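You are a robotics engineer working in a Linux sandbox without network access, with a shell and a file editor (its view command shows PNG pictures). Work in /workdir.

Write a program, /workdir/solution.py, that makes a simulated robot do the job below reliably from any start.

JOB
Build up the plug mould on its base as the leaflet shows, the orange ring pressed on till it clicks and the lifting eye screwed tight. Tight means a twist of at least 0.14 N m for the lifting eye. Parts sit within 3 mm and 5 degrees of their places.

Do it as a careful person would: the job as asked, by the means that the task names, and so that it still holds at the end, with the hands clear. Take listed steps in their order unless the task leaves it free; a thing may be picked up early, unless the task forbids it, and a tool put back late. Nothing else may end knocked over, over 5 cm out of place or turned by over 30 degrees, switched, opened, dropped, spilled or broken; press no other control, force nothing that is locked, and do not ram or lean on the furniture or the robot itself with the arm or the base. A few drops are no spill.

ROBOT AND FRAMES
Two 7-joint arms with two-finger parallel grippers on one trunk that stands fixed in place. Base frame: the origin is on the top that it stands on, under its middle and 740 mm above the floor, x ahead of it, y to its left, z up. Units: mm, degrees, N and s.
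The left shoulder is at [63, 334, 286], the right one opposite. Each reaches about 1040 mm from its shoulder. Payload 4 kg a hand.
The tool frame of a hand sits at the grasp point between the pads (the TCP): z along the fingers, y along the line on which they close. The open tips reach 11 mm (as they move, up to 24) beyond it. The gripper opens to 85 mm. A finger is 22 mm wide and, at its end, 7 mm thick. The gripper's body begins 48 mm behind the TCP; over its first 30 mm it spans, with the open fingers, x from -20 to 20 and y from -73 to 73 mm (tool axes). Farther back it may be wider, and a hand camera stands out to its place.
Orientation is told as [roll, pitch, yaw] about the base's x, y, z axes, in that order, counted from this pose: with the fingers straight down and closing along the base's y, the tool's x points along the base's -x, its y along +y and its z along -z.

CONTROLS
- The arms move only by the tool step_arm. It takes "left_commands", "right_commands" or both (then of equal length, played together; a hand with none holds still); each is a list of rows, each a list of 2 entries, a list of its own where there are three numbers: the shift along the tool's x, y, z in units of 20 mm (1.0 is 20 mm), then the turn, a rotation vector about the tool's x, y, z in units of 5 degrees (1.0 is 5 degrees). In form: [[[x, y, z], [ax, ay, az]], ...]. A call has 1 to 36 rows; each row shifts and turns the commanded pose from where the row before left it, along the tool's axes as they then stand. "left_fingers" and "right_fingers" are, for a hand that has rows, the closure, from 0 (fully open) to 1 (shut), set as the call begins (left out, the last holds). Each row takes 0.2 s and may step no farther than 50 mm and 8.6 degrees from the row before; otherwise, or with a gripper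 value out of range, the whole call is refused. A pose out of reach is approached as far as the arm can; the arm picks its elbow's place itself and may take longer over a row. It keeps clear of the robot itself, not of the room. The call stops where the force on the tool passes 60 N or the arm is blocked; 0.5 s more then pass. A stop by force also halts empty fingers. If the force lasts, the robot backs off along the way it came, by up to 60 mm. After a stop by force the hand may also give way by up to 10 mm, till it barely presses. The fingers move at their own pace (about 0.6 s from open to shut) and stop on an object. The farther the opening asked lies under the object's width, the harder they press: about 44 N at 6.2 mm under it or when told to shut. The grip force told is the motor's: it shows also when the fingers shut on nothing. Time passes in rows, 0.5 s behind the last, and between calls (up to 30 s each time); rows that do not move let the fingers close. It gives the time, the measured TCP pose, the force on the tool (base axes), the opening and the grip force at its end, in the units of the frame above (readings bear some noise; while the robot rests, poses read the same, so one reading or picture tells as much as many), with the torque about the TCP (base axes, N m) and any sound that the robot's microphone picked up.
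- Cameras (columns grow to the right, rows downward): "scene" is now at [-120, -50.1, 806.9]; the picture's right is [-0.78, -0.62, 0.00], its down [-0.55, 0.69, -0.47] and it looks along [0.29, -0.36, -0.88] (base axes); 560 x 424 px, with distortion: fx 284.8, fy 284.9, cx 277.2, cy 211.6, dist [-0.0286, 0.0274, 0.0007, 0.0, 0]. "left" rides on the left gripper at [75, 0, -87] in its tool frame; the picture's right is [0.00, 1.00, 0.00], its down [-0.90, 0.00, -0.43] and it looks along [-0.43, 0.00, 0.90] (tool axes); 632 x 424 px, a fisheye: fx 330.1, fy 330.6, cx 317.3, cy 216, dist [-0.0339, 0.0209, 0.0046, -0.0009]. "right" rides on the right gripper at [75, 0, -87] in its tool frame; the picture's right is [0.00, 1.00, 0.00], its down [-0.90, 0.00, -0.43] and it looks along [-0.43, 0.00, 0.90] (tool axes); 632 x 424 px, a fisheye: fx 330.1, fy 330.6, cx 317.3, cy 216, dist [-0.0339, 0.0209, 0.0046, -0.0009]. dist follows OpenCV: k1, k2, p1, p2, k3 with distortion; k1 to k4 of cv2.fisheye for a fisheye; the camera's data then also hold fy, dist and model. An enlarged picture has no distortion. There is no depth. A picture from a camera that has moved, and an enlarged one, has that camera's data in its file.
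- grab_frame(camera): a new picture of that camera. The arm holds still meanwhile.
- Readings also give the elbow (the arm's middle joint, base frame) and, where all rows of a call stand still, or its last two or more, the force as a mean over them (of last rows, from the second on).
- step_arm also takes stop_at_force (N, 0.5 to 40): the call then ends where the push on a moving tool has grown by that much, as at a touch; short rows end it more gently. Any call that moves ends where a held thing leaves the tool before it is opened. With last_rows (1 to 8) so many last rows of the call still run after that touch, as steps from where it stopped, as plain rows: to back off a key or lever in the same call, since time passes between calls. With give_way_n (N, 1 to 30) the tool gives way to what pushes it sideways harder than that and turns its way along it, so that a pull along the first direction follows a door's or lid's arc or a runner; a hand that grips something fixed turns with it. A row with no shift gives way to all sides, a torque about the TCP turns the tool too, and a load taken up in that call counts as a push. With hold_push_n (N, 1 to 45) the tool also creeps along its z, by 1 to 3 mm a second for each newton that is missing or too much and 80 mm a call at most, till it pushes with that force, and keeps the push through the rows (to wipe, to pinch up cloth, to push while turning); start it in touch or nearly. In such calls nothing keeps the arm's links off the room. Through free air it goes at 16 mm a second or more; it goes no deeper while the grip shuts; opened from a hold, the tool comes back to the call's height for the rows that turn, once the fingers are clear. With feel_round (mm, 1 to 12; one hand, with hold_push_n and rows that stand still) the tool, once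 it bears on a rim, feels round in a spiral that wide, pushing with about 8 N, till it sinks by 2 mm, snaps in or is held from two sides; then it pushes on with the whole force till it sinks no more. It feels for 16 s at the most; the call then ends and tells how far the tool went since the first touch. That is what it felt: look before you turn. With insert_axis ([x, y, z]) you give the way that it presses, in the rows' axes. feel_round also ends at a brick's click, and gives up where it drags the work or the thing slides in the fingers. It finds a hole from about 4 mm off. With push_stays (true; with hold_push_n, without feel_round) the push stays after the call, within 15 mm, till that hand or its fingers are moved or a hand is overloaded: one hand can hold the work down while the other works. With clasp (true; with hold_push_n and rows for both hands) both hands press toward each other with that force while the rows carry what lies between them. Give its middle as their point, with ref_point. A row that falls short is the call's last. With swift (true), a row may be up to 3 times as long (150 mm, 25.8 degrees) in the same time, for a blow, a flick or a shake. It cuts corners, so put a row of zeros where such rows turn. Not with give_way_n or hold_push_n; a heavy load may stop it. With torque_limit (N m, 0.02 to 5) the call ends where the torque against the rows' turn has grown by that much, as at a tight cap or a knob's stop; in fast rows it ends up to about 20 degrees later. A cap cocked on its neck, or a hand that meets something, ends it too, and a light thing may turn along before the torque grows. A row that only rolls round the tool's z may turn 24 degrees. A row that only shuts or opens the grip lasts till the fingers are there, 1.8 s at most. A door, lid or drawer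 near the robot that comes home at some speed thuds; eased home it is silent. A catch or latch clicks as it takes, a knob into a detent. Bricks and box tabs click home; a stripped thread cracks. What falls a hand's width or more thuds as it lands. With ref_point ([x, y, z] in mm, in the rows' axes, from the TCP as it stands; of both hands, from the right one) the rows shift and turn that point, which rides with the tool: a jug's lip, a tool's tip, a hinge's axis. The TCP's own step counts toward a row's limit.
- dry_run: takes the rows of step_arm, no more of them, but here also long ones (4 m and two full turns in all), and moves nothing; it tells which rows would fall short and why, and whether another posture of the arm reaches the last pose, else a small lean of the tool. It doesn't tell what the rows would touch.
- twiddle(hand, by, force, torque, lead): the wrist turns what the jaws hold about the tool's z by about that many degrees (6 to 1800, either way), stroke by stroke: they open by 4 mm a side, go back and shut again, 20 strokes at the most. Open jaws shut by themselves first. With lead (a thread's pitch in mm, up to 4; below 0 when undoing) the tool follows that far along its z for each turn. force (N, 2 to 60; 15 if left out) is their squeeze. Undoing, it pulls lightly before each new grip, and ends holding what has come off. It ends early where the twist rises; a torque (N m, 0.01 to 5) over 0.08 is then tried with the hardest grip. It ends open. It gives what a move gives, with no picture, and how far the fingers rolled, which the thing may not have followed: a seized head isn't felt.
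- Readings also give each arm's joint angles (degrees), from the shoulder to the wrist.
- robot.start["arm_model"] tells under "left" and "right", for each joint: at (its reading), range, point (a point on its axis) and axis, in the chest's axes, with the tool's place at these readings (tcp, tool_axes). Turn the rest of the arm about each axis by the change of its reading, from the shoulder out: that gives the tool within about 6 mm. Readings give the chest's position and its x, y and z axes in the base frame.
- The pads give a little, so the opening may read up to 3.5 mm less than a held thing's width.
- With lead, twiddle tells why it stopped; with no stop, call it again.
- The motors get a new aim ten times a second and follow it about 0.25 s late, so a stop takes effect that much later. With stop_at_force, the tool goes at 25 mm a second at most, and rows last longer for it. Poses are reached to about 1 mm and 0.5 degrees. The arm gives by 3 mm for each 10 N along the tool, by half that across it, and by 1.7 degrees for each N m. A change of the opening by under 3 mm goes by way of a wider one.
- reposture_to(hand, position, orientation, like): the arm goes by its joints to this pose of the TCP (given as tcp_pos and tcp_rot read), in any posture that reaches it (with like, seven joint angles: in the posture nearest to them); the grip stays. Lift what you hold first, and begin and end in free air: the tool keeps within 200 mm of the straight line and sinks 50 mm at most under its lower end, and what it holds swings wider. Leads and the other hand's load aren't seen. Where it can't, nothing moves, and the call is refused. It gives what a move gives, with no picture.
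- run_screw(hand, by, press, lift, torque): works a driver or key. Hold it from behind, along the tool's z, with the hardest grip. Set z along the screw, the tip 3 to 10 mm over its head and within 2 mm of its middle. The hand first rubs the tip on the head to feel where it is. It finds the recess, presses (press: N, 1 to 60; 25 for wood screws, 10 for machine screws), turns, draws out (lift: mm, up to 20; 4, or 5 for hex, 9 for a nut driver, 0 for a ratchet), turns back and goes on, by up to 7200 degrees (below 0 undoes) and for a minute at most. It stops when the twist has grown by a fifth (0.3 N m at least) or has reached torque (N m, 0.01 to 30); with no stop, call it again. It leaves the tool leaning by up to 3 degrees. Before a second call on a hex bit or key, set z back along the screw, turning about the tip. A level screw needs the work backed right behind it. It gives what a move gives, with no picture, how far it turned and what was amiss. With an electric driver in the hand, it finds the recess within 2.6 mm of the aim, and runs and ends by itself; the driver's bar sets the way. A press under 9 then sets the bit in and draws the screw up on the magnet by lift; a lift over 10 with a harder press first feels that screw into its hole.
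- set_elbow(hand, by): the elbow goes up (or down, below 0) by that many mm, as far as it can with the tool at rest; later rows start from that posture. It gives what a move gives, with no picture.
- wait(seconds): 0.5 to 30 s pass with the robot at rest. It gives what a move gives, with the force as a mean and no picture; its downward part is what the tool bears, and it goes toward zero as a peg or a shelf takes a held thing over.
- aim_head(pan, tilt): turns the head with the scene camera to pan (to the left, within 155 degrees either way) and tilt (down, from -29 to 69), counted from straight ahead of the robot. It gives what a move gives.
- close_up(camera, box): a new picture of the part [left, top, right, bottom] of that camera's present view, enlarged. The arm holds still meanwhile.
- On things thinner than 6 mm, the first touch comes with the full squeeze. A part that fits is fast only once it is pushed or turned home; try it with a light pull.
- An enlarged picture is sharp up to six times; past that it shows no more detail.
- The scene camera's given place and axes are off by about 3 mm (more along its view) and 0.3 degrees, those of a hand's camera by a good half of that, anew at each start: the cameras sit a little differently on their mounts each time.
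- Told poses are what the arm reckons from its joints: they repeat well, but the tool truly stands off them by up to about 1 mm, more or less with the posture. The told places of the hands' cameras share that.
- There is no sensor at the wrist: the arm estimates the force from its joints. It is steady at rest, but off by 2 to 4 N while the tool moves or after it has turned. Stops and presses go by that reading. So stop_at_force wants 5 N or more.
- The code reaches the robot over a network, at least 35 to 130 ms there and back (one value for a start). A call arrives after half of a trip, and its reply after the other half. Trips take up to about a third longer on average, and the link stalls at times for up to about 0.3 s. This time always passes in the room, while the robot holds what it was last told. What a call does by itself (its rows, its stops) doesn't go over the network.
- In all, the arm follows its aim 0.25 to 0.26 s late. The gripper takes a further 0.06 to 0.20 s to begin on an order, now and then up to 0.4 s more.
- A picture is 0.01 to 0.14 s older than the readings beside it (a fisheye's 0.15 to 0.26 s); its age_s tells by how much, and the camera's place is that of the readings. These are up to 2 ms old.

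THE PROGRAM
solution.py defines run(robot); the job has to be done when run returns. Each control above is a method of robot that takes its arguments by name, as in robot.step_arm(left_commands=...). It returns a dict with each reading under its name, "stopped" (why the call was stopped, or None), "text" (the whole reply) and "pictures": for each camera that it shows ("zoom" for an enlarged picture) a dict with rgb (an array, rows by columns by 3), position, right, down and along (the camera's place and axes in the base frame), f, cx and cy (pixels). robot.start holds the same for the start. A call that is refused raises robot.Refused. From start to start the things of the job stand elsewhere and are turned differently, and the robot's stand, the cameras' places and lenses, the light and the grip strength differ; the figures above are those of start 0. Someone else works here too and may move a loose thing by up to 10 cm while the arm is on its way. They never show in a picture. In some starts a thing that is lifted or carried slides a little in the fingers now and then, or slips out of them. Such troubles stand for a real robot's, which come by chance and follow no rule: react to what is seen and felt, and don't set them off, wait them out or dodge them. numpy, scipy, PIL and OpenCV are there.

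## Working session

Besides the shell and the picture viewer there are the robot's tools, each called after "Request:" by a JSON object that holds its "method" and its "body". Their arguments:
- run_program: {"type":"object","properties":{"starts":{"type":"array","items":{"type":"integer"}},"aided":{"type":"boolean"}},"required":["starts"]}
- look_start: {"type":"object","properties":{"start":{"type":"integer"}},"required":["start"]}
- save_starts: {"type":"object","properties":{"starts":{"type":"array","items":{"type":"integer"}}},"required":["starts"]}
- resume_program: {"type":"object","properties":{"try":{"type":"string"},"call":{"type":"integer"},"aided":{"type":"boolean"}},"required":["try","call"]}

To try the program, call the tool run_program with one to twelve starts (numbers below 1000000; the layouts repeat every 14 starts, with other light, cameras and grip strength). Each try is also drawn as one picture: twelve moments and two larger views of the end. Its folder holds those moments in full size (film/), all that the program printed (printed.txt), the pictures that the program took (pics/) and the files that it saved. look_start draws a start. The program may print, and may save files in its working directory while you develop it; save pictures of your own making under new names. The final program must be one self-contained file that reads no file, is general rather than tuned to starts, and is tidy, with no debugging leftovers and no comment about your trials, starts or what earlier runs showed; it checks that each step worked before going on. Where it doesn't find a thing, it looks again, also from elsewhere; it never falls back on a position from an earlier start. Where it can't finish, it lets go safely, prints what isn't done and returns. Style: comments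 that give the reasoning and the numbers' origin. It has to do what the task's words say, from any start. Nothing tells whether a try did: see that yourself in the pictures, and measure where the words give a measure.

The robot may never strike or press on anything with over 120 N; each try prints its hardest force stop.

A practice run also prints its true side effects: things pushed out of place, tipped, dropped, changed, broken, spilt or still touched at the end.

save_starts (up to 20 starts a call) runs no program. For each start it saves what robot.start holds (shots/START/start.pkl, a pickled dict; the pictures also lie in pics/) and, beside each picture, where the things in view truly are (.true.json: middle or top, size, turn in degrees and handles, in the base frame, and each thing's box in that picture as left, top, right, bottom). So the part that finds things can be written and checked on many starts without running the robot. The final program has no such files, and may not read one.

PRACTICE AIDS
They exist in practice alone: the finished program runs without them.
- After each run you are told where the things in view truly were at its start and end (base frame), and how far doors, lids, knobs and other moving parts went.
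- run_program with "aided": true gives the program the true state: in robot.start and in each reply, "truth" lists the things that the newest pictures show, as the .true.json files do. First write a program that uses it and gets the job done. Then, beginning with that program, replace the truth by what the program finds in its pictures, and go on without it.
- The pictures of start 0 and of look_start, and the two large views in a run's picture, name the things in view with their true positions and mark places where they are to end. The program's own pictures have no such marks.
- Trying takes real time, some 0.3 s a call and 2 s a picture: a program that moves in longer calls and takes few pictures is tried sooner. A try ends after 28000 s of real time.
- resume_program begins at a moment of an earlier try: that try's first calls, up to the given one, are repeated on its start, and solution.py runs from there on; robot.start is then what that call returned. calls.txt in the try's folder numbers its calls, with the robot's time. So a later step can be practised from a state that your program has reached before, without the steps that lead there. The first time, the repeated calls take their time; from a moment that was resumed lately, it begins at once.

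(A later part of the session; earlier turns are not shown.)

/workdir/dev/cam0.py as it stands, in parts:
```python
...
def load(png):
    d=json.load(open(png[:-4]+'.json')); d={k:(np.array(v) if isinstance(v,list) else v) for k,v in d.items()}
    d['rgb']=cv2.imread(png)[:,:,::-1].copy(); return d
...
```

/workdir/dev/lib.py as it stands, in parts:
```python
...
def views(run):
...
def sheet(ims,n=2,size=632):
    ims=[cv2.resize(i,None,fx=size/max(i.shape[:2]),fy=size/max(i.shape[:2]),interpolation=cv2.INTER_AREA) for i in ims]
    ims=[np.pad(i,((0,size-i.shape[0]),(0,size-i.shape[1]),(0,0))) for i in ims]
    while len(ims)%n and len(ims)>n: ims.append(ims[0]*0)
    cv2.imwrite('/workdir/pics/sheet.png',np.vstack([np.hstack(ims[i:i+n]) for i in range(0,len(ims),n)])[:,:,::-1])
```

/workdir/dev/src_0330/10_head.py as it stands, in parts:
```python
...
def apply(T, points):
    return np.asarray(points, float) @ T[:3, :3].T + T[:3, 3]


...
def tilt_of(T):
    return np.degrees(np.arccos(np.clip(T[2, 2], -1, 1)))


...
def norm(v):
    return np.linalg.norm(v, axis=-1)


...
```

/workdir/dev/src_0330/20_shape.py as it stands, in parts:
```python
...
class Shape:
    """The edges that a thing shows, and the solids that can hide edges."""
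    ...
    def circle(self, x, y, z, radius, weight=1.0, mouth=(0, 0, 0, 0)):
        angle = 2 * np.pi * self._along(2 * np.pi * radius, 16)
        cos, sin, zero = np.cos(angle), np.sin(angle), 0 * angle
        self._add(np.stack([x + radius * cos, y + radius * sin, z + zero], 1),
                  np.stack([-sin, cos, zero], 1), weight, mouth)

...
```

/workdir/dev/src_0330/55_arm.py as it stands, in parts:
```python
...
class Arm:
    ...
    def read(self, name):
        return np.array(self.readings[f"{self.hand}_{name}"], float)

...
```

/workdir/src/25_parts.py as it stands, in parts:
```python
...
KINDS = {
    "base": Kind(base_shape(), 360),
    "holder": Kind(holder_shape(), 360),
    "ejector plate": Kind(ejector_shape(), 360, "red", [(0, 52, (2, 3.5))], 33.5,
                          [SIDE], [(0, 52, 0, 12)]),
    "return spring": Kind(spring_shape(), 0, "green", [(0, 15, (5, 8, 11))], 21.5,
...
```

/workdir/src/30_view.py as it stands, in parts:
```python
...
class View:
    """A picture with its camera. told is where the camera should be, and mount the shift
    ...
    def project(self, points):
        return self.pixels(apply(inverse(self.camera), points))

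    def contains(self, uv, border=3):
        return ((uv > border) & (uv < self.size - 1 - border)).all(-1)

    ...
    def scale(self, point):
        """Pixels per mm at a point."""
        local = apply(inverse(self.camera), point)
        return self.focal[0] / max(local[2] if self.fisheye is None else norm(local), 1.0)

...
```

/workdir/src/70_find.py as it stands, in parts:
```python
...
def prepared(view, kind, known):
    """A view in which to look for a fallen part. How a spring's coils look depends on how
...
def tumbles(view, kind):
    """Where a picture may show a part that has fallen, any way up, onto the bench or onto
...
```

```bash
cd /workdir; cat src/80_job.py src/90_debug.py; ps aux | grep t_tumble | head -3; cat dev/t_tumble.py dev/drops.py
```

```text
# ---------------------------------------------------------------- the job

PITCH = 1.25   # of the eye's M8 thread
THREAD = 7.5   # how far over its place the eye stands when its thread takes
TIGHT = 0.14   # N m, as the task asks


class Job(Bench):
    """Takes the parts one by one and puts them on the mould."""

    def __init__(self, robot):
        super().__init__(robot)
        self.load = None
        self.shunned = []  # plans that have not worked out

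    # ---- choosing a way

    def stations(self, part):
        """Free places where a part can wait for another grasp, the nearest first: the host,
        and the part's poses there for twelve turns about its axis."""
        turns = spins(30)
        if part.kind.stands:
            ground, points = self.ground(part), envelope(part.shape, np.eye(4), 12)
            spots = np.array([self.mould.T @ flat(x, y) @ turns
                              for x in range(-300, 331, 45) for y in range(-135, 200, 45)])
            inland = (apply(inverse(self.mould.T), (spots[..., :3, :3] @ points.T + spots[..., :3, 3:])
                            .swapaxes(2, 3))[..., 1].min(2) > FRONT + 20)
            free = inland & np.array([ground.above(ground.body, row, points * (1, 1, 0)) > -1 for row in spots])
            middle = (part.T[:2, 3] + self.mould.T[:2, 3]) / 2
            order = np.argsort(norm(spots[:, 0, :2, 3] - middle))
            return None, [spots[n][free[n]] for n in order if free[n].any()]
        height = dict(RACK)[part.name][2]
        taken = [place[:2, 3] for other, place in self.racked.items() if other is not part]
        return self.holder, [flat(x, y, height) @ turns for x, y in SOCKETS
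                             if all(norm(spot - (x, y)) > 1 for spot in taken)]

    def plan(self, part, seat):
        """The best way to bring a part to its seat, or else to a station on the way."""
        kind, ground = part.kind, self.ground(part)
        options, own = list(grasps(kind)), spins(kind.period)
        take = hold_costs(self.arms, options, part.T @ own, APPROACH, ground, self.ground())
        for old in self.shunned:
            if old.part is part:
                take[self.arms.index(old.arm), [apart(old.grasp, o[0])[1] < 10 for o in options]] += 1.5
        if kind.threaded:  # it goes in at any turn, and needs room for half a turn clockwise
            places = pose(seat) @ spins(0)
            put = hold_costs(self.arms, options, self.mould.T @ places, SWEEP, ground)
            put = np.max([np.roll(put, n, 2) for n in range(len(places) // 2 + 1)], 0)
        else:
            places = pose(seat) @ own
            put = hold_costs(self.arms, options, self.mould.T @ places, RELEASE, ground)
        grasping = np.array([cost for _, _, cost in options])
        first, last = take.min(2) + grasping, put.min(2) + grasping

        def best(costs, host, places, extra=0):
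            a, g, p = np.unravel_index((first[..., None] + costs).argmin(), costs.shape)
            return Plan(first[a, g] + costs[a, g, p] + extra, part, self.arms[a], options[g][1],
                        options[g][0], own[take[a, g].argmin()], host, places[p])

        plan = best(put, self.mould, places)
        useful = np.isfinite(first).any(0) | np.isfinite(last).any(0)
        if plan.cost > 3.5 and np.isfinite(first).any() and np.isfinite(last).any():
            host, spots = self.stations(part)
            for count, places in enumerate(spots):
                via = np.full((*first.shape, len(places)), np.inf)
                via[:, useful] = hold_costs(self.arms, list(itertools.compress(options, useful)),
                                            host.T @ places if host else places, APPROACH, ground)
                onward = (via + last[..., None]).min((0, 1))
                onward = np.array([min(cost for cost, other in zip(onward, places)
                                       if kind.alike(place, other)) for place in places])
                plan = min(plan, best(via + onward, host, places, 1.0), key=lambda p: p.cost)
                if plan.cost < 2 + count / 6:
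                    break
        return plan

    # ---- taking and putting

    def pick(self, plan):
        """Takes a part; tells whether it was where it was thought to be."""
        arm, part = plan.arm, plan.part
        take = part.T @ plan.spin @ plan.grasp
        high = hover(take, plan.width, part.shape.corners(part.T)[:, 2].max())
        aloft = arm.aloft(high)
        cost, joints = arm.strain(np.array([aloft, high, take]), self.ground(part))
        self.travel(arm, aloft, joints[cost.sum(1).argmin(), 0])
        if not arm.reaches(high, take):
            raise Trouble(f"the {part.name} is out of reach that way")
        arm.move(high)

        view = arm.look(around(part.shape, part.T, 14))
        T, score = measure(view, part.kind, part.shape, part.T, self.solids(part), 5)
        note("seen", part.name, T, "moved", T[:3, 3] - part.T[:3, 3], score, true_off(part, T))  # DEBUG
        show("seen " + part.name, view, [(part.shape, T)])  # DEBUG
        # A plate that has been pushed along its length still matches by half.
        if score < (0.35 if part.confirmed else 0.65):
            self.find_again(part)
            return False
        part.T = levelled(T, part.T)
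        take = raised(part.T, np.clip(T[2, 3] - part.T[2, 3], -1.5, 1.5)) @ plan.spin @ plan.grasp
        arm.move(raised(take, high[2, 3] - take[2, 3] - 12), gap=plan.width + APPROACH)
        if arm.feel(take, force=12):
            raise Trouble(f"the fingers touched something beside the {part.name}")
        arm.grip(0)
        note("grip", arm.gap, arm.read("contact_force"), apart(arm.tool, take))  # DEBUG
        if not plan.width - 4.5 < arm.gap < plan.width + 1.5:
            raise Trouble(f"the fingers did not close on the {part.name}")
        # The pads centre the part between them; along them it stays as it lay.
        slip = (inverse(arm.tool) @ take)[:3, 3] * (1, 0, 1)
        self.load = Load(arm, part, plan.width, pose(slip) @ inverse(plan.grasp))
        self.racked.pop(part, None)
        part.confirmed = False
        arm.move(raised(arm.tool, 25), stride=8)
        return True

    def sight(self, arm, host, place, part, T):
        """The pose of the host as this arm's camera and readings have it near a place, seen
        past a part at T; and the picture."""
        seat, hiders = place[:3, 3], [(part.shape, T)]
        _, points, _, _, _ = arm.view(arm.lens).edges(host.shape, host.T, hiders)
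        frame = apply(host.T, points[norm(points - seat) < 100])
        view = arm.look(frame if self.load else np.vstack([frame, around(part.shape, T, 10)]))
        found, score = seek(view, host.shape, host.T, (4, 4, 2, 0, 0, 0), (1.3, 1.3, 2, 1, 1, 1),
                            (2, 2, 1, 0.25, 0.25, 0.5), host.T @ pose(seat), hiders)
        note(host.name, apply(found, seat) - apply(host.T, seat), turn_of(inverse(host.T) @ found), score)  # DEBUG
        show(host.name, view, [(host.shape, found)])  # DEBUG
        return found if score > 0.35 else host.T, view

    def insert(self, host, place):
        """Brings the load home onto a place; tells its pose there."""
        load, arm, kind = self.load, self.load.arm, self.load.part.kind
        ground = self.ground(load.part)
        outlook = load.outlook(host, place, ground)
        load.carry(outlook, ground)
        for attempt in range(3):
            load.measure()
            goal = self.sight(arm, host, place, load.part, load.T)[0] @ place
            over = raised(load.tool_for(goal), (kind.entry if host is self.mould else 14) + 4)
            arm.move(raised(over, max(arm.tool[2, 3] - over[2, 3], 0)), over, stride=20)
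            # A part that has slid deep into the fingers falls the last bit along its guides.
            short = THREAD if kind.threaded and host is self.mould else np.clip(
                -ground.room(load.tool_for(goal)[None], load.width)[0][0], 0, kind.entry / 2)
            left = load.lower(raised(goal, short), 5 if kind.threaded else 1.5)
            if left > 2 and attempt:
                load.feel_round()
                left = load.lower(raised(goal, short))
            T, score, eye = load.seen([(host.shape, goal @ inverse(place))])
            middle = (0, 0, kind.height / 2)
            slid = norm(np.cross(apply(T, middle) - apply(load.T, middle), unit(apply(T, middle) - eye)))
            note("home", left, short, slid)  # DEBUG
            # Well onto its guides, a part finds the rest of its way when it is let go.
            if left + slid < (3 if kind.threaded else max(3, 0.4 * kind.entry)):
                return goal
            arm.move(raised(arm.tool, outlook[2, 3] - arm.tool[2, 3]), outlook, stride=8)
        raise Trouble(f"the {load.part.name} does not go home")

    def set_down(self, host, place):
        """Leaves the load at a station."""
        load, part = self.load, self.load.part
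        if host:
            self.insert(host, place)
            self.racked[part] = place
        else:
            load.carry(raised(load.tool_for(place), 25), self.ground(part))
            load.measure()
            load.arm.move(raised(load.tool_for(place), 8))
            load.lower(place)
        part.T, self.load = host.T @ place if host else place, None
        load.release()

    def check(self, arm, part, place):
        """Looks whether a part is on its place. If it is stuck above, that becomes its pose."""
        goal = self.mould.T @ place
        mould, view = self.sight(arm, self.mould, place, part, goal)
        reach = part.kind.entry / 2
        T, score = seek(view, part.shape, raised(mould @ place, reach), (0, 0, reach + 2, 0, 0, 0), (1,) * 6,
                        (0.3, 0.3, 30, 0.5, 0.5, 0.5), mould @ place, [(self.mould.shape, mould)])
        high = T[2, 3] - (mould @ place)[2, 3]
        note("placed", part.name, T[:3, 3] - (mould @ place)[:3, 3], tilt_of(inverse(mould) @ T), score, true_off(part, goal))  # DEBUG
        show("placed " + part.name, view, [(part.shape, T)])  # DEBUG
        part.T = raised(goal, high) if score > 0.45 else None
        return score > 0.45 and high < 3

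    # ---- the ring and the eye

    def click(self, goal):
        """Pushes the held ring on till it is heard to snap."""
        load = self.load
        for beyond in (4, 8):
            if "snap" not in load.arm.sounds:
                load.arm.feel(raised(load.tool_for(goal), -beyond), force=4 * beyond, stride=1)
        if "snap" not in load.arm.sounds:
            raise Trouble("the ring has not clicked")

    def stroke(self, axis, stride):
        """Turns the held eye by half a turn about axis, lets go, and tells whether it is tight.
        The wrist's torque reading drifts by 0.35 N m over such a turn, so the twist is taken
        from how the reading falls as the fingers open."""
        arm, wide = self.load.arm, self.load.width + SWEEP
        start, turned = inverse(axis) @ arm.tool, 0

        def way(first, last):
            return [axis @ flat(0, 0, -PITCH * a / 360, -a) @ start for a in np.linspace(first, last, 13)[1:]]

        for _ in range(4):
            stopped = arm.play(arm.rows(way(turned, 180), 30, stride), torque_limit=0.45)
            turned = 90 + wrap(-yaw_of(inverse(axis) @ arm.tool @ inverse(start)) - 90)
            if stopped:  # the arm has eased off; against the seat, 4 degrees give some 0.4 N m
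                arm.play(arm.rows(way(turned, turned + 4)[-1:], 30, stride) + [STILL])
                turned += 4
            twist = arm.read("torque")[2]
            note("stroke", turned, bool(stopped), arm.read("torque"), arm.read("contact_force"), arm.gap, arm.joints)  # DEBUG
            arm.grip(wide)
            twist -= arm.read("torque")[2]
            note("twist", twist)  # DEBUG
            if twist > 2 * TIGHT or turned > 170:
                return twist > 2 * TIGHT
            arm.grip(0)
        raise Trouble("the eye does not turn")

    def screw(self, goal, grasp):
        """Screws the eye in by half turns; after each it looks the same to the fingers."""
        load, arm, part = self.load, self.load.arm, self.load.part
        high = THREAD
        for _ in range(20):
            tight = self.stroke(goal, 8 if high > 2 else 5)
            self.load = None
            guess = raised(goal, high - PITCH / 2) @ flat(0, 0, 0, yaw_of(inverse(goal) @ load.T))
            view = arm.look(around(part.shape, guess, 15))
            T, score = seek(view, part.shape, guess, (2, 2, 2, 0, 0, 15), (1, 1, 1, 1, 1, 3),
                            (0.7, 0.7, 2, 0.3, 0.3, 10))
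            note("eye", T[:3, 3] - goal[:3, 3], yaw_of(inverse(goal) @ T), tilt_of(T), score, true_off(part, goal))  # DEBUG
            show("eye", view, [(part.shape, T)])  # DEBUG
            if score < 0.5:
                raise Trouble("the eye is not in its hole")
            high = T[2, 3] - goal[2, 3]
            if tight:
                if high > 2.5:
                    raise Trouble("the eye has jammed in its thread")
                return
            arm.move(*(raised(goal, high) @ flat(0, 0, 0, a) @ grasp for a in range(-165, 1, 15)), turning=8)
            arm.grip(0)
            self.load = load
            load.hold = inverse(grasp)
        raise Trouble("the eye does not get tight")

    # ---- one step of the leaflet

    def attempt(self, name, seat):
        """One go at a step; tells whether the part is on."""
        plans = [self.plan(part, seat) for part in self.parts if part.name == name and part.T is not None]
        if not plans:
            self.search(self.overview(), 340, [part for part in self.parts if part.name == name])
            return False
        plan = min(plans, key=lambda plan: plan.cost)
        log_plan(self, plan)  # DEBUG
        if not np.isfinite(plan.cost):
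            raise Trouble(f"no way was found to fetch the {name}")
        self.shunned.append(plan)
        if not self.pick(plan):
            self.shunned.pop()
            return False
        part, arm, load = plan.part, plan.arm, self.load
        if plan.host is not self.mould:
            self.set_down(plan.host, plan.place)
            self.shunned.clear()
            return False
        arm.sounds = ""
        goal = self.insert(self.mould, plan.place)
        if name == "locating ring":
            self.click(goal)
        if part.kind.threaded:
            self.screw(goal, plan.grasp)
            load.arm.move(hover(arm.tool, load.width, goal[2, 3] + part.kind.height), stride=12)
        else:
            part.T, self.load = goal, None
            load.release()
            if not self.check(arm, part, plan.place):
                raise Trouble(f"the {name} is not on its place")
        self.parts.remove(part)
        self.mould.shape.join(part.shape, seat)
        return True

    def find_again(self, part, near=None):
        """Searches where a part was, and then all over the bench."""
        thing = self.holder if part in self.racked else part
        was, thing.T = part.T, None
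        self.search([(was[:3, 3] if near is None else near) * (1, 1, 0), *self.overview()], 340, [thing])
        part.confirmed = part.T is not None and norm(part.T[:3, 3] - was[:3, 3]) < 4

    def recover(self):
        """Frees the hands after a trouble."""
        load = self.load
        if load and load.lost:
            self.load = None
            load.arm.grip(OPEN)
            if STOP_AT_DROP: raise SystemExit  # DEBUG
            self.find_again(load.part, load.T[:3, 3])
        elif load:
            arm, ground = load.arm, self.ground(load.part)
            host, spots = self.stations(load.part)
            places = np.concatenate(spots)
            costs = hold_costs([arm], [(inverse(load.hold), load.width, 0)],
                               host.T @ places if host else places, RELEASE, ground)[0, 0]
            self.set_down(host, places[(costs + np.arange(len(places)) / 200).argmin()])
        for arm in self.arms:
            if arm.tool[2, 3] < ALOFT - 5:
                arm.grip(min(arm.gap + 4, OPEN))
                arm.rise()

    def fit_on(self, name, seat):
        for _ in range(8):
            try:
                self.recover()
                if self.attempt(name, np.array(seat, float)):
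                    return
            except Trouble as trouble:
                print(f"Trying again: {trouble}")
                note("TROUBLE", trouble)  # DEBUG
        raise Trouble(f"the {name} could not be put on")


def run(robot):
    job = Job(robot)
    try:
        if job.mould.T is None:
            job.survey()
        for name, seat in LEAFLET[job.done:LAST]:
            checkpoint(job)  # DEBUG
            job.fit_on(name, seat)
            job.done += 1
        checkpoint(job)  # DEBUG
        job.recover()
    except Trouble as trouble:
        print(f"Not done: {trouble}")


# ---------------------------------------------------------------- development only
import pickle, time, os
RESUME = None
LAST = 14
STOP_AT_DROP = True
COUNT = {"calls": 0, "pics": 0, "t0": time.time()}


def text_of(v):
    if isinstance(v, np.ndarray) and v.shape == (4, 4):
        return "<%.1f %.1f %.1f yaw %.1f tilt %.1f>" % (*v[:3, 3], yaw_of(v), tilt_of(v))
    if isinstance(v, np.ndarray) and not v.ndim:
        v = float(v)
    if isinstance(v, (np.ndarray, list, tuple)):
        return "[" + " ".join(text_of(x) for x in v) + "]"
    if isinstance(v, (float, np.floating)):
        return "%.2f" % v
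    return str(v)


def note(*values):
    line = "#%d " % COUNT["calls"] + " ".join(text_of(v) for v in values)
    with open("log.txt", "a") as f:
        f.write(line + "\n")


def log_call(arm, control, arguments, reply):
    COUNT["calls"] += 1
    COUNT["truth"] = reply.get("truth")
    extra = [l for l in reply.get("text", "").split("\n")
             if not l.startswith(("left_", "right_", "left joints", "right joints", "chest", "head", "t:")) and l.strip()]
    if control in ("close_up", "grab_frame") or "every row is in reach" in reply.get("text", ""):
        extra = []
    if extra or reply.get("stopped"):
        note("  !", control, arm.hand, (" | ".join(extra) or reply.get("stopped")).replace("the force on the tool changed by as much as was asked; the commanded pose now lies on the row's line, as far along as the tool got", "TOUCH"))
    with open("moves.txt", "a") as f:
        f.write("#%d %.0fs t=%s %s %s %s\n" % (COUNT["calls"], time.time() - COUNT["t0"], arm.readings["t"], control, arm.hand, text_of(
            [arm.read(k) for k in ("tcp_pos", "tcp_rot", "contact_force", "joint angles")] + [arm.gap])))


def true_off(part, T):
    things = COUNT.get("truth") or []
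    things = things.get("things", []) if isinstance(things, dict) else things
    middle = apply(T, (0, 0, part.kind.height / 2))
    near = sorted((t for t in things if t["name"] == part.name), key=lambda t: norm(np.array(t["centre"]) - middle))
    return "TRUE %s tilt %s (%.0f)" % (text_of(np.array(near[0]["centre"]) - middle), near[0].get("tilt"), tilt_of(T)) if near else ""


def log_swing(bench, arm, joints):
    ground = bench.ground()
    tools, elbow, wrist = arm.linkage.forward(np.linspace(arm.joints, joints, 15))
    room = min(min(r.min() for r in ground.room(tools, OPEN)), ground.over(ground.limbs, wrist).min() - 50)
    if room < 60:
        note("swing room", float(room))


def log_plan(job, plan):
    take, put = plan.part.T @ plan.spin @ plan.grasp, (plan.host.T if plan.host else np.eye(4)) @ plan.place @ plan.grasp
    note("PLAN", plan.part.name, "to", plan.host.name if plan.host else "bench", plan.place, plan.arm.hand, "cost", float(plan.cost), "width", plan.width,
         "tilt %.0f" % np.degrees(np.arcsin(plan.grasp[2, 0])), "z %.1f" % plan.grasp[2, 3],
         "yaw %.0f>%.0f" % (yaw_of(take @ pose(rot=DOWN)), yaw_of(put @ pose(rot=DOWN))))


def show(name, view, items, *more):
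    COUNT["pics"] += 1
    image = view.rgb.astype(np.uint8).copy()
    for shape, T in items:
        for u, v in view.edges(shape, T)[2]:
            cv2.circle(image, (int(u * 16), int(v * 16)), 12, (255, 0, 255), -1, cv2.LINE_AA, 4)
    cv2.putText(image, "%d %s" % (COUNT["calls"], name), (5, 22), 0, 0.8, (255, 255, 0), 2)
    cv2.imwrite("v%04d_%s.jpg" % (COUNT["calls"], name.replace(" ", "_")), image[:, :, ::-1])
    with open("views.pkl", "ab") as f:
        state = dict(view.__dict__, rgb=cv2.imencode(".png", view.rgb.astype(np.uint8))[1], _slopes={}, blank=None, truth=COUNT.get("truth"), hiders=[(s.__dict__, T) for s, T in view.hiders])
        pickle.dump((COUNT["calls"], name, state, [T for _, T in items] + list(more)), f)


def checkpoint(job):
    def plain(thing):
        return thing.name, thing.T, job.racked.get(thing)
    state = dict(calls=COUNT["calls"], done=job.done, mould=job.mould.T, holder=job.holder.T, calibrated=job.calibrated,
                 parts=[plain(p) for p in job.parts], arms=[(a.mount, a.rest, a.lens) for a in job.arms],
                 readings={k: v for k, v in job.arms[0].readings.items() if k != "pictures"})
    pickle.dump(state, open("state%02d.pkl" % job.done, "wb"))
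    note("CHECKPOINT", job.done, "t", job.arms[0].readings["t"], "real %.0f" % (time.time() - COUNT["t0"]))


def restore(robot, state):
    class Start:
        start = dict(state["readings"], pictures={"left": state["arms"][0][2], "right": state["arms"][1][2]})
    job = Job(Start)
    for arm, (mount, rest, _) in zip(job.arms, state["arms"]):
        arm.robot, arm.mount, arm.rest = robot, mount, rest
    job.done, job.mould.T, job.holder.T, job.calibrated = state["done"], state["mould"], state["holder"], state["calibrated"]
    job.parts, job.racked = [], {}
    for name, T, place in state["parts"]:
        job.parts.append(Thing(name))
        job.parts[-1].T = T
        if place is not None:
            job.racked[job.parts[-1]] = place if np.ndim(place) == 2 else pose(place)
    for name, seat in LEAFLET[:job.done]:
        job.mould.shape.join(KINDS[name].shape, np.array(seat, float))
    COUNT["calls"] = state["calls"]
    job.arms[0].readings.update({k: v for k, v in robot.start.items() if k != "pictures"})
    return job


def resumed(robot):
    if RESUME:
        import base64, zlib
        return restore(robot, pickle.loads(zlib.decompress(base64.b64decode(RESUME))))
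exec(open('/workdir/dev/drops.py').read())
import time
from multiprocessing import Pool
cv2.setNumThreads(1)
def prep(c):
    for k in('wide','area','first','second'): c[k].rgb=c[k].rgb.astype(np.float32)
    return KINDS[c['name']],[(KINDS[n].shape,T) for n,T in c['known']],np.array(c['true']['centre'])
def one(i):
    c=C[i]; kind,hid,mid=prep(c); t=time.time(); v=prepared(c['area'],kind,hid)
    F=tumbles(v,kind); uv=v.project(mid); sc=v.scale(mid)
    def off(T): return norm(v.project(apply(T,kind.middle))-uv)/sc
    good=[(r,s,T) for r,(s,T) in enumerate(F) if off(T)<3]
    bad=[s for s,T in F if off(T)>=3]
    print(i,c['name'],'t%d'%c['true']['tilt'],'z%.0f'%mid[2],'' if v.contains(uv,20) else 'OUT','|',*['r%d %.2f t%.0f dz%.0f;'%(r,s,tilt_of(T),apply(T,kind.middle)[2]-mid[2]) for r,s,T in good[:1]],'bad',np.round(bad[:2],2),'%.0fs'%(time.time()-t),flush=True)
    return F
if __name__=='__main__':
    I=[int(a) for a in sys.argv[1:]] or range(len(C))
    with Pool(2) as p: R=p.map(one,I,1)
    if len(sys.argv)==1: pickle.dump(R,open('/tmp/tumbles.pkl','wb'))
exec(open('/workdir/dev/lib.py').read())
def cases():
    if os.path.exists('/tmp/cases.pkl'): return pickle.load(open('/tmp/cases.pkl','rb'))
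    out=[]
    for s in (0,3,4,6,8,9,10,13):
        V=views('027_start%d'%s); c=None
        for (n,name),(v,Ts) in V.items():
            k,_,nm=name.partition(' ')
            if k in('wide','area','first','second'): v.rgb=v.rgb.astype(np.uint8)
            if k=='wide': c=dict(s=s,n=n,name=nm,wide=v,T0=Ts[0],known=Ts[1]); out.append(c)
            elif k in('area','second'): c[k]=v
            elif k=='first': c[k]=v; c['true']=Ts[0]
    out=[c for c in out if 'second' in c]
    pickle.dump(out,open('/tmp/cases.pkl','wb')); return out
C=cases()Shell command timed out.
Tool interaction exceeded 880.0 seconds.
```

```bash

```

```text
(no output)
```

```bash
pkill -9 -f t_tumble; sleep 1; free -m; ps aux --sort=-rss | head -5 | cut -c1-150; cat /workdir/dev/lib.py /workdir/build.py; ls -la /tmp/cases.pkl; df -h /workdir | tail -1
```

```text
               total        used        free      shared  buff/cache   available
Mem:            3984         290        3781          13          72        3693
Swap:              0           0           0
USER       PID %CPU %MEM    VSZ   RSS TTY      STAT START   TIME COMMAND
root         1  0.3  0.3  67116 12540 ?        S<Ll Dec22   1:56 /process_api --firecracker-init --addr 0.0.0.0:2024 --max-ws-buffer-size 32768 --bloc
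agent     6350  0.1  0.1   5392  4272 ?        Ss   05:11   0:00 bash /dev/fd/3
agent     6366  0.0  0.1   7112  4224 ?        R    05:11   0:00 ps aux --sort=-rss
import sys,glob,pickle,os
os.environ['OMP_NUM_THREADS']='1'
exec(open('/workdir/solution.py').read())
def views(run):
    run=sorted(glob.glob('/workdir/runs/%s*'%run))[-1]; out={}
    with open(run+'/views.pkl','rb') as f:
        while True:
            try: n,name,st,Ts=pickle.load(f)
            except EOFError: break
            v=View.__new__(View); v.__dict__.update(st); v.rgb=cv2.imdecode(st['rgb'],1).astype(np.float32); hs=[]
            for d,T in st['hiders']:
                sh=Shape(); sh.__dict__.update(d); hs.append((sh,T))
            v.hiders=hs; v.blank=np.zeros(v.rgb.shape[:2],np.float32); v.tool=hs[0][1] if hs else None; out[n,name]=(v,Ts)
    return out
def over(v,items):
    im=v.rgb.astype(np.uint8).copy()
    for sh,T in items:
        for u,w in v.edges(sh,T)[2]: cv2.circle(im,(int(u*16),int(w*16)),12,(255,0,255),-1,cv2.LINE_AA,4)
    return im
def sheet(ims,n=2,size=632):
    ims=[cv2.resize(i,None,fx=size/max(i.shape[:2]),fy=size/max(i.shape[:2]),interpolation=cv2.INTER_AREA) for i in ims]
    ims=[np.pad(i,((0,size-i.shape[0]),(0,size-i.shape[1]),(0,0))) for i in ims]
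    while len(ims)%n and len(ims)>n: ims.append(ims[0]*0)
    cv2.imwrite('/workdir/pics/sheet.png',np.vstack([np.hstack(ims[i:i+n]) for i in range(0,len(ims),n)])[:,:,::-1])
"""build.py [final | STATE.pkl] [extra.py]: writes solution.py"""
import sys,glob,pickle,base64,zlib,numpy as np
args=sys.argv[1:]; final='final' in args
parts=[open(f).read().strip('\n') for f in sorted(glob.glob('/workdir/src/[0-9]*.py')) if not(final and '90_' in f)]
parts+=[open(a).read() for a in args if a.endswith('.py')]
s='\n\n\n'.join(parts)+'\n'
if final: s=''.join(l for l in s.splitlines(True) if '# DEBUG' not in l)
for a in args:
    if a.endswith('.pkl'):
        st=pickle.load(open(a,'rb'))
        for m,r,lens in st['arms']: lens['rgb']=np.zeros_like(lens['rgb'])
        s=s.replace('job = Job(robot)','job = resumed(robot)').replace('RESUME = None','RESUME = %r'%base64.b64encode(zlib.compress(pickle.dumps(st))).decode()); print('resume at call',st['calls'])
open('/workdir/solution.py','w').write(s); compile(s,'solution.py','exec'); print(len(s.splitlines()),'lines')
-rw-r--r-- 1 agent agent 916591365 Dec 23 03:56 /tmp/cases.pkl
/dev/vda        252G  5.0G   77G   7% /
```

```bash
cd /workdir; rm /tmp/cases.pkl; mkdir -p /tmp/cases; cp -r src dev/src_0515
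cat > dev/drops.py <<'EOF'
exec(open('/workdir/dev/lib.py').read())
def build_cases():
    i=0
    for s in (0,3,4,6,8,9,10,13):
        run=sorted(glob.glob('/workdir/runs/027_start%d'%s))[-1]; c=None
        with open(run+'/views.pkl','rb') as f:
            while True:
                try: n,name,st,Ts=pickle.load(f)
                except EOFError: break
                k,_,nm=name.partition(' ')
                if k=='wide': c=dict(s=s,n=n,name=nm,wide=st,T0=Ts[0],known=Ts[1])
                elif k in('area','second'): c[k]=st
                elif k=='first': c[k]=st; c['true']=Ts[0]
                if k=='second': pickle.dump(c,open('/tmp/cases/%02d.pkl'%i,'wb')); i+=1
def thaw(st):
    v=View.__new__(View); v.__dict__.update(st); v.rgb=cv2.imdecode(st['rgb'],1).astype(np.float32); hs=[]; v._slopes={}
    for d,T in st['hiders']:
        sh=Shape(); sh.__dict__.update(d); hs.append((sh,T))
    v.hiders=hs; v.blank=np.zeros(v.rgb.shape[:2],np.float32); v.tool=hs[0][1] if hs else None
    return v
def case(i):
    c=pickle.load(open('/tmp/cases/%02d.pkl'%i,'rb'))
    for k in('wide','area','first','second'): c[k]=thaw(c[k])
    return c,KINDS[c['name']],[(KINDS[n].shape,T) for n,T in c['known']],np.array(c['true']['centre'])
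if not glob.glob('/tmp/cases/*.pkl'): build_cases()
N=len(glob.glob('/tmp/cases/*.pkl'))
EOF
cat > dev/t_tumble.py <<'EOF'
exec(open('/workdir/dev/drops.py').read())
import time
from multiprocessing import Pool
cv2.setNumThreads(1)
def one(i):
    c,kind,hid,mid=case(i); t=time.time(); v=prepared(c['area'],kind,hid)
    F=tumbles(v,kind); uv=v.project(mid); sc=v.scale(mid)
    def off(T): return norm(v.project(apply(T,kind.middle))-uv)/sc
    good=[(r,s,T) for r,(s,T) in enumerate(F) if off(T)<3]
    bad=[s for s,T in F if off(T)>=3]
    print(i,c['name'],'t%d'%c['true']['tilt'],'z%.0f'%mid[2],'' if v.contains(uv,20) else 'OUT','|',*['r%d %.2f t%.0f dz%.0f;'%(r,s,tilt_of(T),apply(T,kind.middle)[2]-mid[2]) for r,s,T in good[:1]],'bad',np.round(bad[:2],2),'%.0fs'%(time.time()-t),flush=True)
    return F
if __name__=='__main__':
    I=[int(a) for a in sys.argv[1:]] or range(N)
    with Pool(2) as p: R=p.map(one,I,1)
    if len(sys.argv)==1: pickle.dump(R,open('/tmp/tumbles.pkl','wb'))
EOF
python3 build.py; ulimit -v 1800000; timeout 200 python3 dev/t_tumble.py 0 1 2 3; du -sh /tmp/cases
```

```text
2117 lines
1 guide pillar t0 z35  | r0 0.64 t5 dz-2; bad [0.38 0.38] 6s
0 lifting eye t101 z8  | bad [0.5  0.48] 11s
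2 return spring t90 z25  | r4 0.24 t6 dz17; bad [0.28 0.27] 6s
3 spacer block t90 z12  | r0 0.91 t89 dz-0; bad [0.87 0.86] 12s
158M	/tmp/cases
```

```bash
cd /workdir; cp solution.py /tmp/sol_bench.py; (ulimit -v 1800000; timeout 900 python3 dev/t_tumble.py > /tmp/tumble_out.txt 2>&1 &) ; sleep 2; grep -h "eye\|stroke\|twist" runs/025_start14/log.txt | tail -50 | cut -c1-170
```

```text
#320 PLAN lifting eye to base <46.0 0.0 79.0 yaw 150.0 tilt 0.0> left cost 1.45 width 8 tilt 0 z 48.2 yaw 99>-120
#324 seen lifting eye <81.8 -123.4 7.3 yaw 98.8 tilt 0.4> moved [1.08 -0.04 0.32] 0.86 TRUE [-0.66 -0.49 0.73] tilt 0 (0)
#331 held lifting eye [0.10 0.03 0.64] 0.47 0.86 8.00 TRUE [0.49 1.15 0.03] tilt 0 (0)
#335 held lifting eye [-0.40 0.02 0.32] -0.23 0.86 8.00 TRUE [-0.11 0.70 0.45] tilt 0 (0)
#336 stroke 180.00 False [0.02 -0.05 -0.13] [-0.10 2.60 4.20] 8.00 [78.30 68.90 14.20 19.90 -14.00 92.10 46.50]
#337 twist 0.07
#338 eye [0.66 0.34 6.33] -179.72 0.12 0.90 TRUE [0.12 -0.49 7.40] tilt 0 (1)
#342 stroke 180.10 False [0.07 -0.08 -0.11] [0.10 -1.40 1.40] 8.00 [77.80 67.40 9.00 23.40 -8.90 89.30 46.00]
#343 twist 0.05
#344 eye [0.33 1.23 5.51] -179.82 0.09 0.91 TRUE [0.12 0.51 6.40] tilt 0 (1)
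#347 stroke 180.00 False [-0.37 0.00 -0.16] [1.80 1.00 0.40] 8.00 [78.20 69.30 12.20 19.20 -11.70 92.30 46.00]
#348 twist -0.08
#349 eye [-0.08 -0.20 4.68] -179.87 0.12 0.90 TRUE [-0.88 -0.49 5.40] tilt 0 (1)
#353 stroke 179.91 False [-0.28 0.10 -0.07] [0.60 -0.30 -0.50] 8.00 [77.50 67.90 7.80 22.30 -8.00 90.00 45.50]
#354 twist -0.11
#355 eye [0.34 1.90 4.31] -179.76 0.14 0.92 TRUE [0.12 1.51 5.40] tilt 0 (1)
#358 stroke 180.09 False [0.15 -0.08 -0.06] [0.10 -0.90 -0.20] 8.00 [77.80 70.00 10.30 17.80 -10.00 93.30 45.70]
#359 twist 0.05
#360 eye [-0.34 0.11 3.68] 179.78 0.17 0.91 TRUE [-0.88 -0.49 4.40] tilt 0 (1)
#363 stroke 180.10 False [-0.22 -0.13 0.03] [-2.70 -0.20 0.30] 8.00 [77.90 69.90 12.10 18.10 -12.00 93.00 46.20]
#364 twist 0.07
#365 eye [0.68 0.31 2.94] 179.98 0.30 0.91 TRUE [0.12 -0.49 4.40] tilt 0 (1)
#368 stroke 179.89 False [-0.10 0.05 -0.15] [0.80 2.10 1.00] 8.00 [77.70 70.50 10.90 16.90 -10.70 93.90 45.60]
#369 twist 0.03
#370 eye [0.60 0.70 2.60] -179.83 0.14 0.91 TRUE [0.12 0.51 3.40] tilt 0 (1)
#373 stroke 179.79 False [-0.05 0.27 -0.20] [1.40 2.00 -0.90] 8.00 [78.40 69.50 13.00 19.40 -12.30 92.20 45.80]
#374 twist -0.06
#375 eye [0.41 0.07 0.78] 179.97 0.13 0.90 TRUE [0.12 -0.49 2.40] tilt 0 (1)
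#379 stroke 179.80 False [-0.01 0.02 0.03] [-0.60 0.20 0.20] 8.00 [78.60 68.90 13.80 21.00 -13.10 91.00 46.20]
#380 twist 0.01
#381 eye [0.78 1.15 1.00] 179.90 0.20 0.90 TRUE [0.12 0.51 2.40] tilt 0 (1)
#385 stroke 179.89 False [-0.06 -0.43 -0.06] [-1.00 0.80 1.40] 8.00 [78.80 69.50 15.50 19.70 -14.60 92.10 46.50]
#386 twist 0.02
#387 eye [-0.08 0.14 0.38] -179.82 0.08 0.90 TRUE [-0.88 -0.49 1.40] tilt 0 (1)
#391 stroke 180.10 False [-0.03 -0.05 0.03] [-1.00 0.70 0.40] 8.00 [78.20 68.90 11.60 21.00 -11.20 90.90 46.00]
#392 twist 0.02
#393 eye [0.33 1.68 0.14] -179.83 0.20 0.90 TRUE [0.12 1.51 0.40] tilt 0 (1)
#397 stroke 179.60 False [-0.01 -0.49 0.09] [1.90 2.30 2.50] 8.00 [78.20 68.50 11.40 22.00 -11.00 90.10 46.00]
#398 twist 0.39
#399 eye [0.41 0.28 -0.88] -179.10 0.09 0.92 TRUE [0.12 -0.49 0.40] tilt 0 (1)
```

```bash
cd /workdir; cat dev/t_held.py dev/x_drops.py; sleep 200; sort -n /tmp/tumble_out.txt; free -m
```

```text
"""re-run the held fit on stored views: t_held.py RUN [regex]"""
exec(open('/workdir/dev/lib.py').read())
import re
note=lambda *a:None; show=lambda *a:None
V=views(sys.argv[1]); log=open(sorted(glob.glob('/workdir/runs/%s*'%sys.argv[1]))[-1]+'/log.txt').read(); ims=[]
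for (n,name),(v,Ts) in V.items():
    if not name.startswith('held') or not re.search(sys.argv[2] if len(sys.argv)>2 else '',name): continue
    m=re.search(r'#%d held [a-z ]+\[(.*?)\] (\S+) (\S+) (\S+)(.*)'%n,log); d=np.array(m[1].split(),float); a=float(m[2]); gap=float(m[4])
    hold=inverse(v.tool)@Ts[0]; prior=inverse(v.tool)@Ts[1] if len(Ts)>1 else pose(hold[:3,3]-d,turn((0,-a,0))@hold[:3,:3])
    class A: tool=v.tool; look=lambda s,p:v
    A.gap=gap; part=Thing(name[5:]); L=Load(A(),part,min((g[1] for g in part.kind.grips),key=lambda w:abs(w-gap)),prior)
    T,s,_=L.seen(); h=inverse(v.tool)@T
    print(n,name[5:],'was',m[1],m[2],m[3],'| now',text_of((h-prior)[:3,3]),'%.1f %.2f'%(turn_of(h@inverse(prior))[1],s),m[5]); ims.append(over(v,[(part.shape,T)]))
sheet(ims[:16],4,316)
def run(robot):
    job = Job(robot)
    job.survey()
    checkpoint(job)
    rng = np.random.default_rng(int(abs(robot.start["right_tcp_pos"][0] * 10 + robot.start["pictures"]["scene"]["position"][0] * 1000)))
    todo = list(zip(job.parts, LEAFLET))
    order = [todo[i] for i in rng.permutation([1, 2, 3, 6, 7, 8, 9, 11, 12, 13])] + [todo[i] for i in rng.permutation([0, 5, 10])][:2]
    for part, (name, seat) in order:
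        try:
            for _ in range(3):
                plan = job.plan(part, np.array(seat, float))
                if not np.isfinite(plan.cost) or part.T is None:
                    raise Trouble("no plan")
                log_plan(job, plan)
                if job.pick(plan):
                    break
            else:
                raise Trouble("not picked")
            load, arm = job.load, plan.arm
            ground = job.ground(part)
            end = load.outlook(plan.host, plan.place, ground) if plan.host else raised(load.tool_for(plan.place), 25)
            path = carry_path(arm, arm.tool, end, part.shape, load.hold, ground)
            n = int(rng.integers(1, 21))
            if path is not None and arm.reaches(*path[:n:2], path[n]):
                arm.move(raised(arm.tool, max(path[0, 2, 3] - arm.tool[2, 3], 0)), *path[1:n + 1])
            T0 = load.T
            arm.play([STILL], load.width + 14)
            arm.play([STILL] * 8, OPEN)
            job.load, was, part.T = None, part.T, None
            note("DROP", name, T0, "from", was)
            spot = T0[:3, 3] * (1, 1, 0)
            arm = job.visit(spot, 300)
            wide = arm.look()
            truth = COUNT["truth"]
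            show("wide " + name, wide, [], T0, [(t.name, t.T) for t in (job.mould, job.holder, *job.parts) if t.T is not None])
            view = arm.look(spot + np.array([(130, 0, 0), (-130, 0, 0), (0, 130, 0), (0, -130, 0)]))
            show("area " + name, view, [])
            things = truth["things"] if isinstance(truth, dict) else truth
            known = [apply(p.T, (0, 0, p.kind.height / 2)) for p in job.parts if p.name == name and p.T is not None]
            mine = [t for t in things if t["name"] == name and all(norm(np.array(t["centre"]) - k) > 6 for k in known)]
            note("LANDED", name, [(t["centre"], t["tilt"], t["yaw"], t["foot_top_z"], float(norm(np.array(t["centre"][:2]) - spot[:2]))) for t in mine])
            if not mine:
                continue
            t = min(mine, key=lambda t: norm(np.array(t["centre"]) - spot))
            middle, size = np.array(t["centre"]), max(t["size"]) / 2 + 15
            box = middle + size * np.array([(1, 0, 0), (-1, 0, 0), (0, 1, 0), (0, -1, 0)])
            first = arm.look(box)
            show("first " + name, first, [], t)
            part.T = flat(*middle[:2], t["foot_top_z"][0], t["yaw"])
            if t["tilt"] > 20:
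                part.shape = Shape().post(0, 0, 0, t["foot_top_z"][1] - t["foot_top_z"][0], size - 15)
            arm = job.visit(middle, 280, None, [first.camera])
            show("second " + name, arm.look(box), [])
        except Exception as trouble:
            note("TROUBLE", repr(trouble))
            job.load = None
            for arm in job.arms:
                try:
                    arm.grip(OPEN)
                    arm.rise()
                except Trouble:
                    pass
0 lifting eye t101 z8  | bad [0.5  0.48] 10s
1 guide pillar t0 z35  | r0 0.64 t5 dz-2; bad [0.38 0.38] 7s
2 return spring t90 z25  | r4 0.24 t6 dz17; bad [0.28 0.27] 6s
3 spacer block t90 z12  | r0 0.91 t89 dz-0; bad [0.87 0.86] 14s
4 core insert t0 z11  | r1 0.83 t1 dz1; bad [0.88 0.78] 12s
5 guide pillar t90 z6  | r0 0.57 t88 dz0; bad [0.44 0.43] 7s
6 return spring t0 z29  | r0 0.54 t7 dz13; bad [0.35 0.3 ] 5s
7 core insert t108 z10 OUT | bad [0.37 0.22] 12s
8 sprue bush t0 z35  | r0 0.79 t3 dz-4; bad [0.61 0.44] 12s
9 core plate t24 z40  | r0 0.49 t168 dz9; bad [0.39 0.38] 13s
10 guide pillar t90 z6  | r0 0.67 t92 dz1; bad [0.59 0.59] 7s
11 return spring t0 z29  | r0 0.96 t0 dz5; bad [0.21 0.15] 3s
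12 core insert t0 z11  | r0 0.94 t177 dz-5; bad [0.66 0.52] 12s
13 locating ring t180 z6  | r0 0.95 t1 dz1; bad [0.6  0.55] 9s
14 sprue bush t180 z17 OUT | r0 0.72 t179 dz-1; bad [0.32 0.32] 11s
15 core insert t180 z11  | r0 0.92 t178 dz2; bad [0.68 0.51] 13s
16 lifting eye t0 z44  | bad [0.45 0.43] 11s
17 spacer block t0 z17  | r1 0.79 t8 dz-0; bad [0.8  0.76] 13s
18 guide pillar t0 z35  | r0 0.83 t3 dz-8; bad [0.63 0.62] 7s
19 return spring t0 z27  | r0 0.97 t0 dz-2; bad [0.38 0.22] 4s
20 cavity plate t0 z11  | r0 0.90 t4 dz0; bad [0.46 0.4 ] 10s
21 core plate t0 z9  | r0 0.89 t179 dz1; bad [0.47 0.45] 14s
22 spacer block t0 z17  | r0 0.71 t3 dz1; bad [0.67 0.64] 12s
23 guide pillar t0 z35  | r0 0.60 t3 dz-10; bad [0.46 0.41] 5s
24 core insert t0 z27  | r0 0.89 t177 dz-4; bad [0.52 0.49] 14s
25 guide pillar t90 z22  | r0 0.44 t91 dz-2; bad [0.41 0.37] 6s
26 return spring t0 z27  | r0 0.53 t10 dz36; bad [0.31 0.18] 4s
27 lifting eye t101 z8  | r0 0.69 t102 dz-2; bad [0.4 0.4] 10s
28 sprue bush t0 z35  | r0 0.83 t3 dz-4; bad [0.41 0.33] 11s
29 locating ring t0 z6  | r0 0.94 t3 dz3; bad [0.52 0.48] 9s
30 return spring t90 z25  | r6 0.24 t18 dz2; bad [0.3 0.3] 5s
31 core plate t180 z9  | r0 0.94 t179 dz0; bad [0.55 0.52] 12s
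32 return spring t90 z7 OUT | bad [] 1s
33 return spring t0 z29  | r0 0.97 t4 dz-5; bad [0.42 0.29] 5s
34 sprue bush t0 z35  | r0 0.84 t3 dz-5; bad [0.56 0.35] 12s
35 core insert t0 z11  | r0 0.90 t166 dz-3; bad [0.73 0.63] 11s
36 lifting eye t131 z18  | r3 0.46 t118 dz-1; bad [0.61 0.55] 8s
37 guide pillar t90 z6  | bad [0.61 0.53] 7s
38 locating ring t0 z6  | r0 0.96 t1 dz2; bad [0.56 0.51] 10s
39 core insert t108 z10  | bad [0.38 0.37] 14s
40 guide pillar t90 z6 OUT | bad [0.47 0.46] 8s
41 spacer block t0 z51  | r0 0.79 t4 dz-1; bad [0.59 0.59] 13s
42 cavity plate t5 z18  | r0 0.89 t5 dz0; bad [0.52 0.41] 11s
43 ejector plate t0 z32  | r0 0.86 t0 dz0; bad [0.41 0.41] 8s
44 sprue bush t180 z17  | r0 0.81 t180 dz-3; bad [0.47 0.42] 12s
45 guide pillar t0 z35  | r1 0.74 t2 dz-0; bad [0.86 0.71] 7s
46 core insert t0 z11  | r0 0.85 t161 dz-3; bad [0.75 0.51] 13s
47 guide pillar t90 z6  | r0 0.58 t97 dz4; bad [0.46 0.46] 7s
48 locating ring t0 z6  | r0 0.96 t1 dz3; bad [0.43 0.43] 9s
49 return spring t0 z29  | r0 0.71 t12 dz-17; bad [0.47 0.26] 4s
50 lifting eye t101 z26  | bad [0.28 0.26] 10s
51 return spring t0 z29  | r0 0.43 t11 dz32; bad [0.33 0.3 ] 5s
52 spacer block t0 z33  | r0 0.78 t7 dz-2; bad [0.72 0.59] 13s
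53 core plate t0 z9  | r0 0.70 t179 dz0; bad [0.52 0.49] 11s
54 ejector plate t115 z15  | bad [0.3  0.26] 7s
55 core insert t0 z11  | r0 0.92 t165 dz-5; bad [0.7  0.64] 10s
56 locating ring t15 z11  | r0 0.92 t3 dz-2; bad [0.57 0.51] 10s
57 spacer block t0 z17  | r0 0.84 t4 dz-1; bad [0.75 0.75] 9s
58 sprue bush t76 z26  | r0 0.62 t77 dz-2; bad [0.54 0.51] 12s
59 guide pillar t0 z35  | r0 0.74 t3 dz-13; bad [0.56 0.55] 5s
               total        used        free      shared  buff/cache   available
Mem:            3984         491        3177          13         543        3493
Swap:              0           0           0
```

```bash
cd /workdir; cat > dev/show_cases.py <<'EOF'
exec(open('/workdir/dev/drops.py').read())
ims=[]
keys=sys.argv[1].split(',')
for i in map(int,sys.argv[2:]):
    c,kind,hid,mid=case(i)
    for k in keys:
        v=c[k]; im=v.rgb.astype(np.uint8).copy(); u=v.project(mid)
        if k in('area','wide'): cv2.circle(im,(int(u[0]),int(u[1])),int(35*v.scale(mid)),(255,0,255),1)
        cv2.putText(im,'%d %s'%(i,c['name']),(5,25),0,0.9,(255,255,0),2); ims.append(im)
sheet(ims,4 if len(ims)>6 else 3 if len(ims)>4 else 2,400 if len(ims)>4 else 632)
EOF
python3 dev/show_cases.py area 0 16 50 36 2 30 37 39 54 9 25 5
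```

```text
(no output)
```

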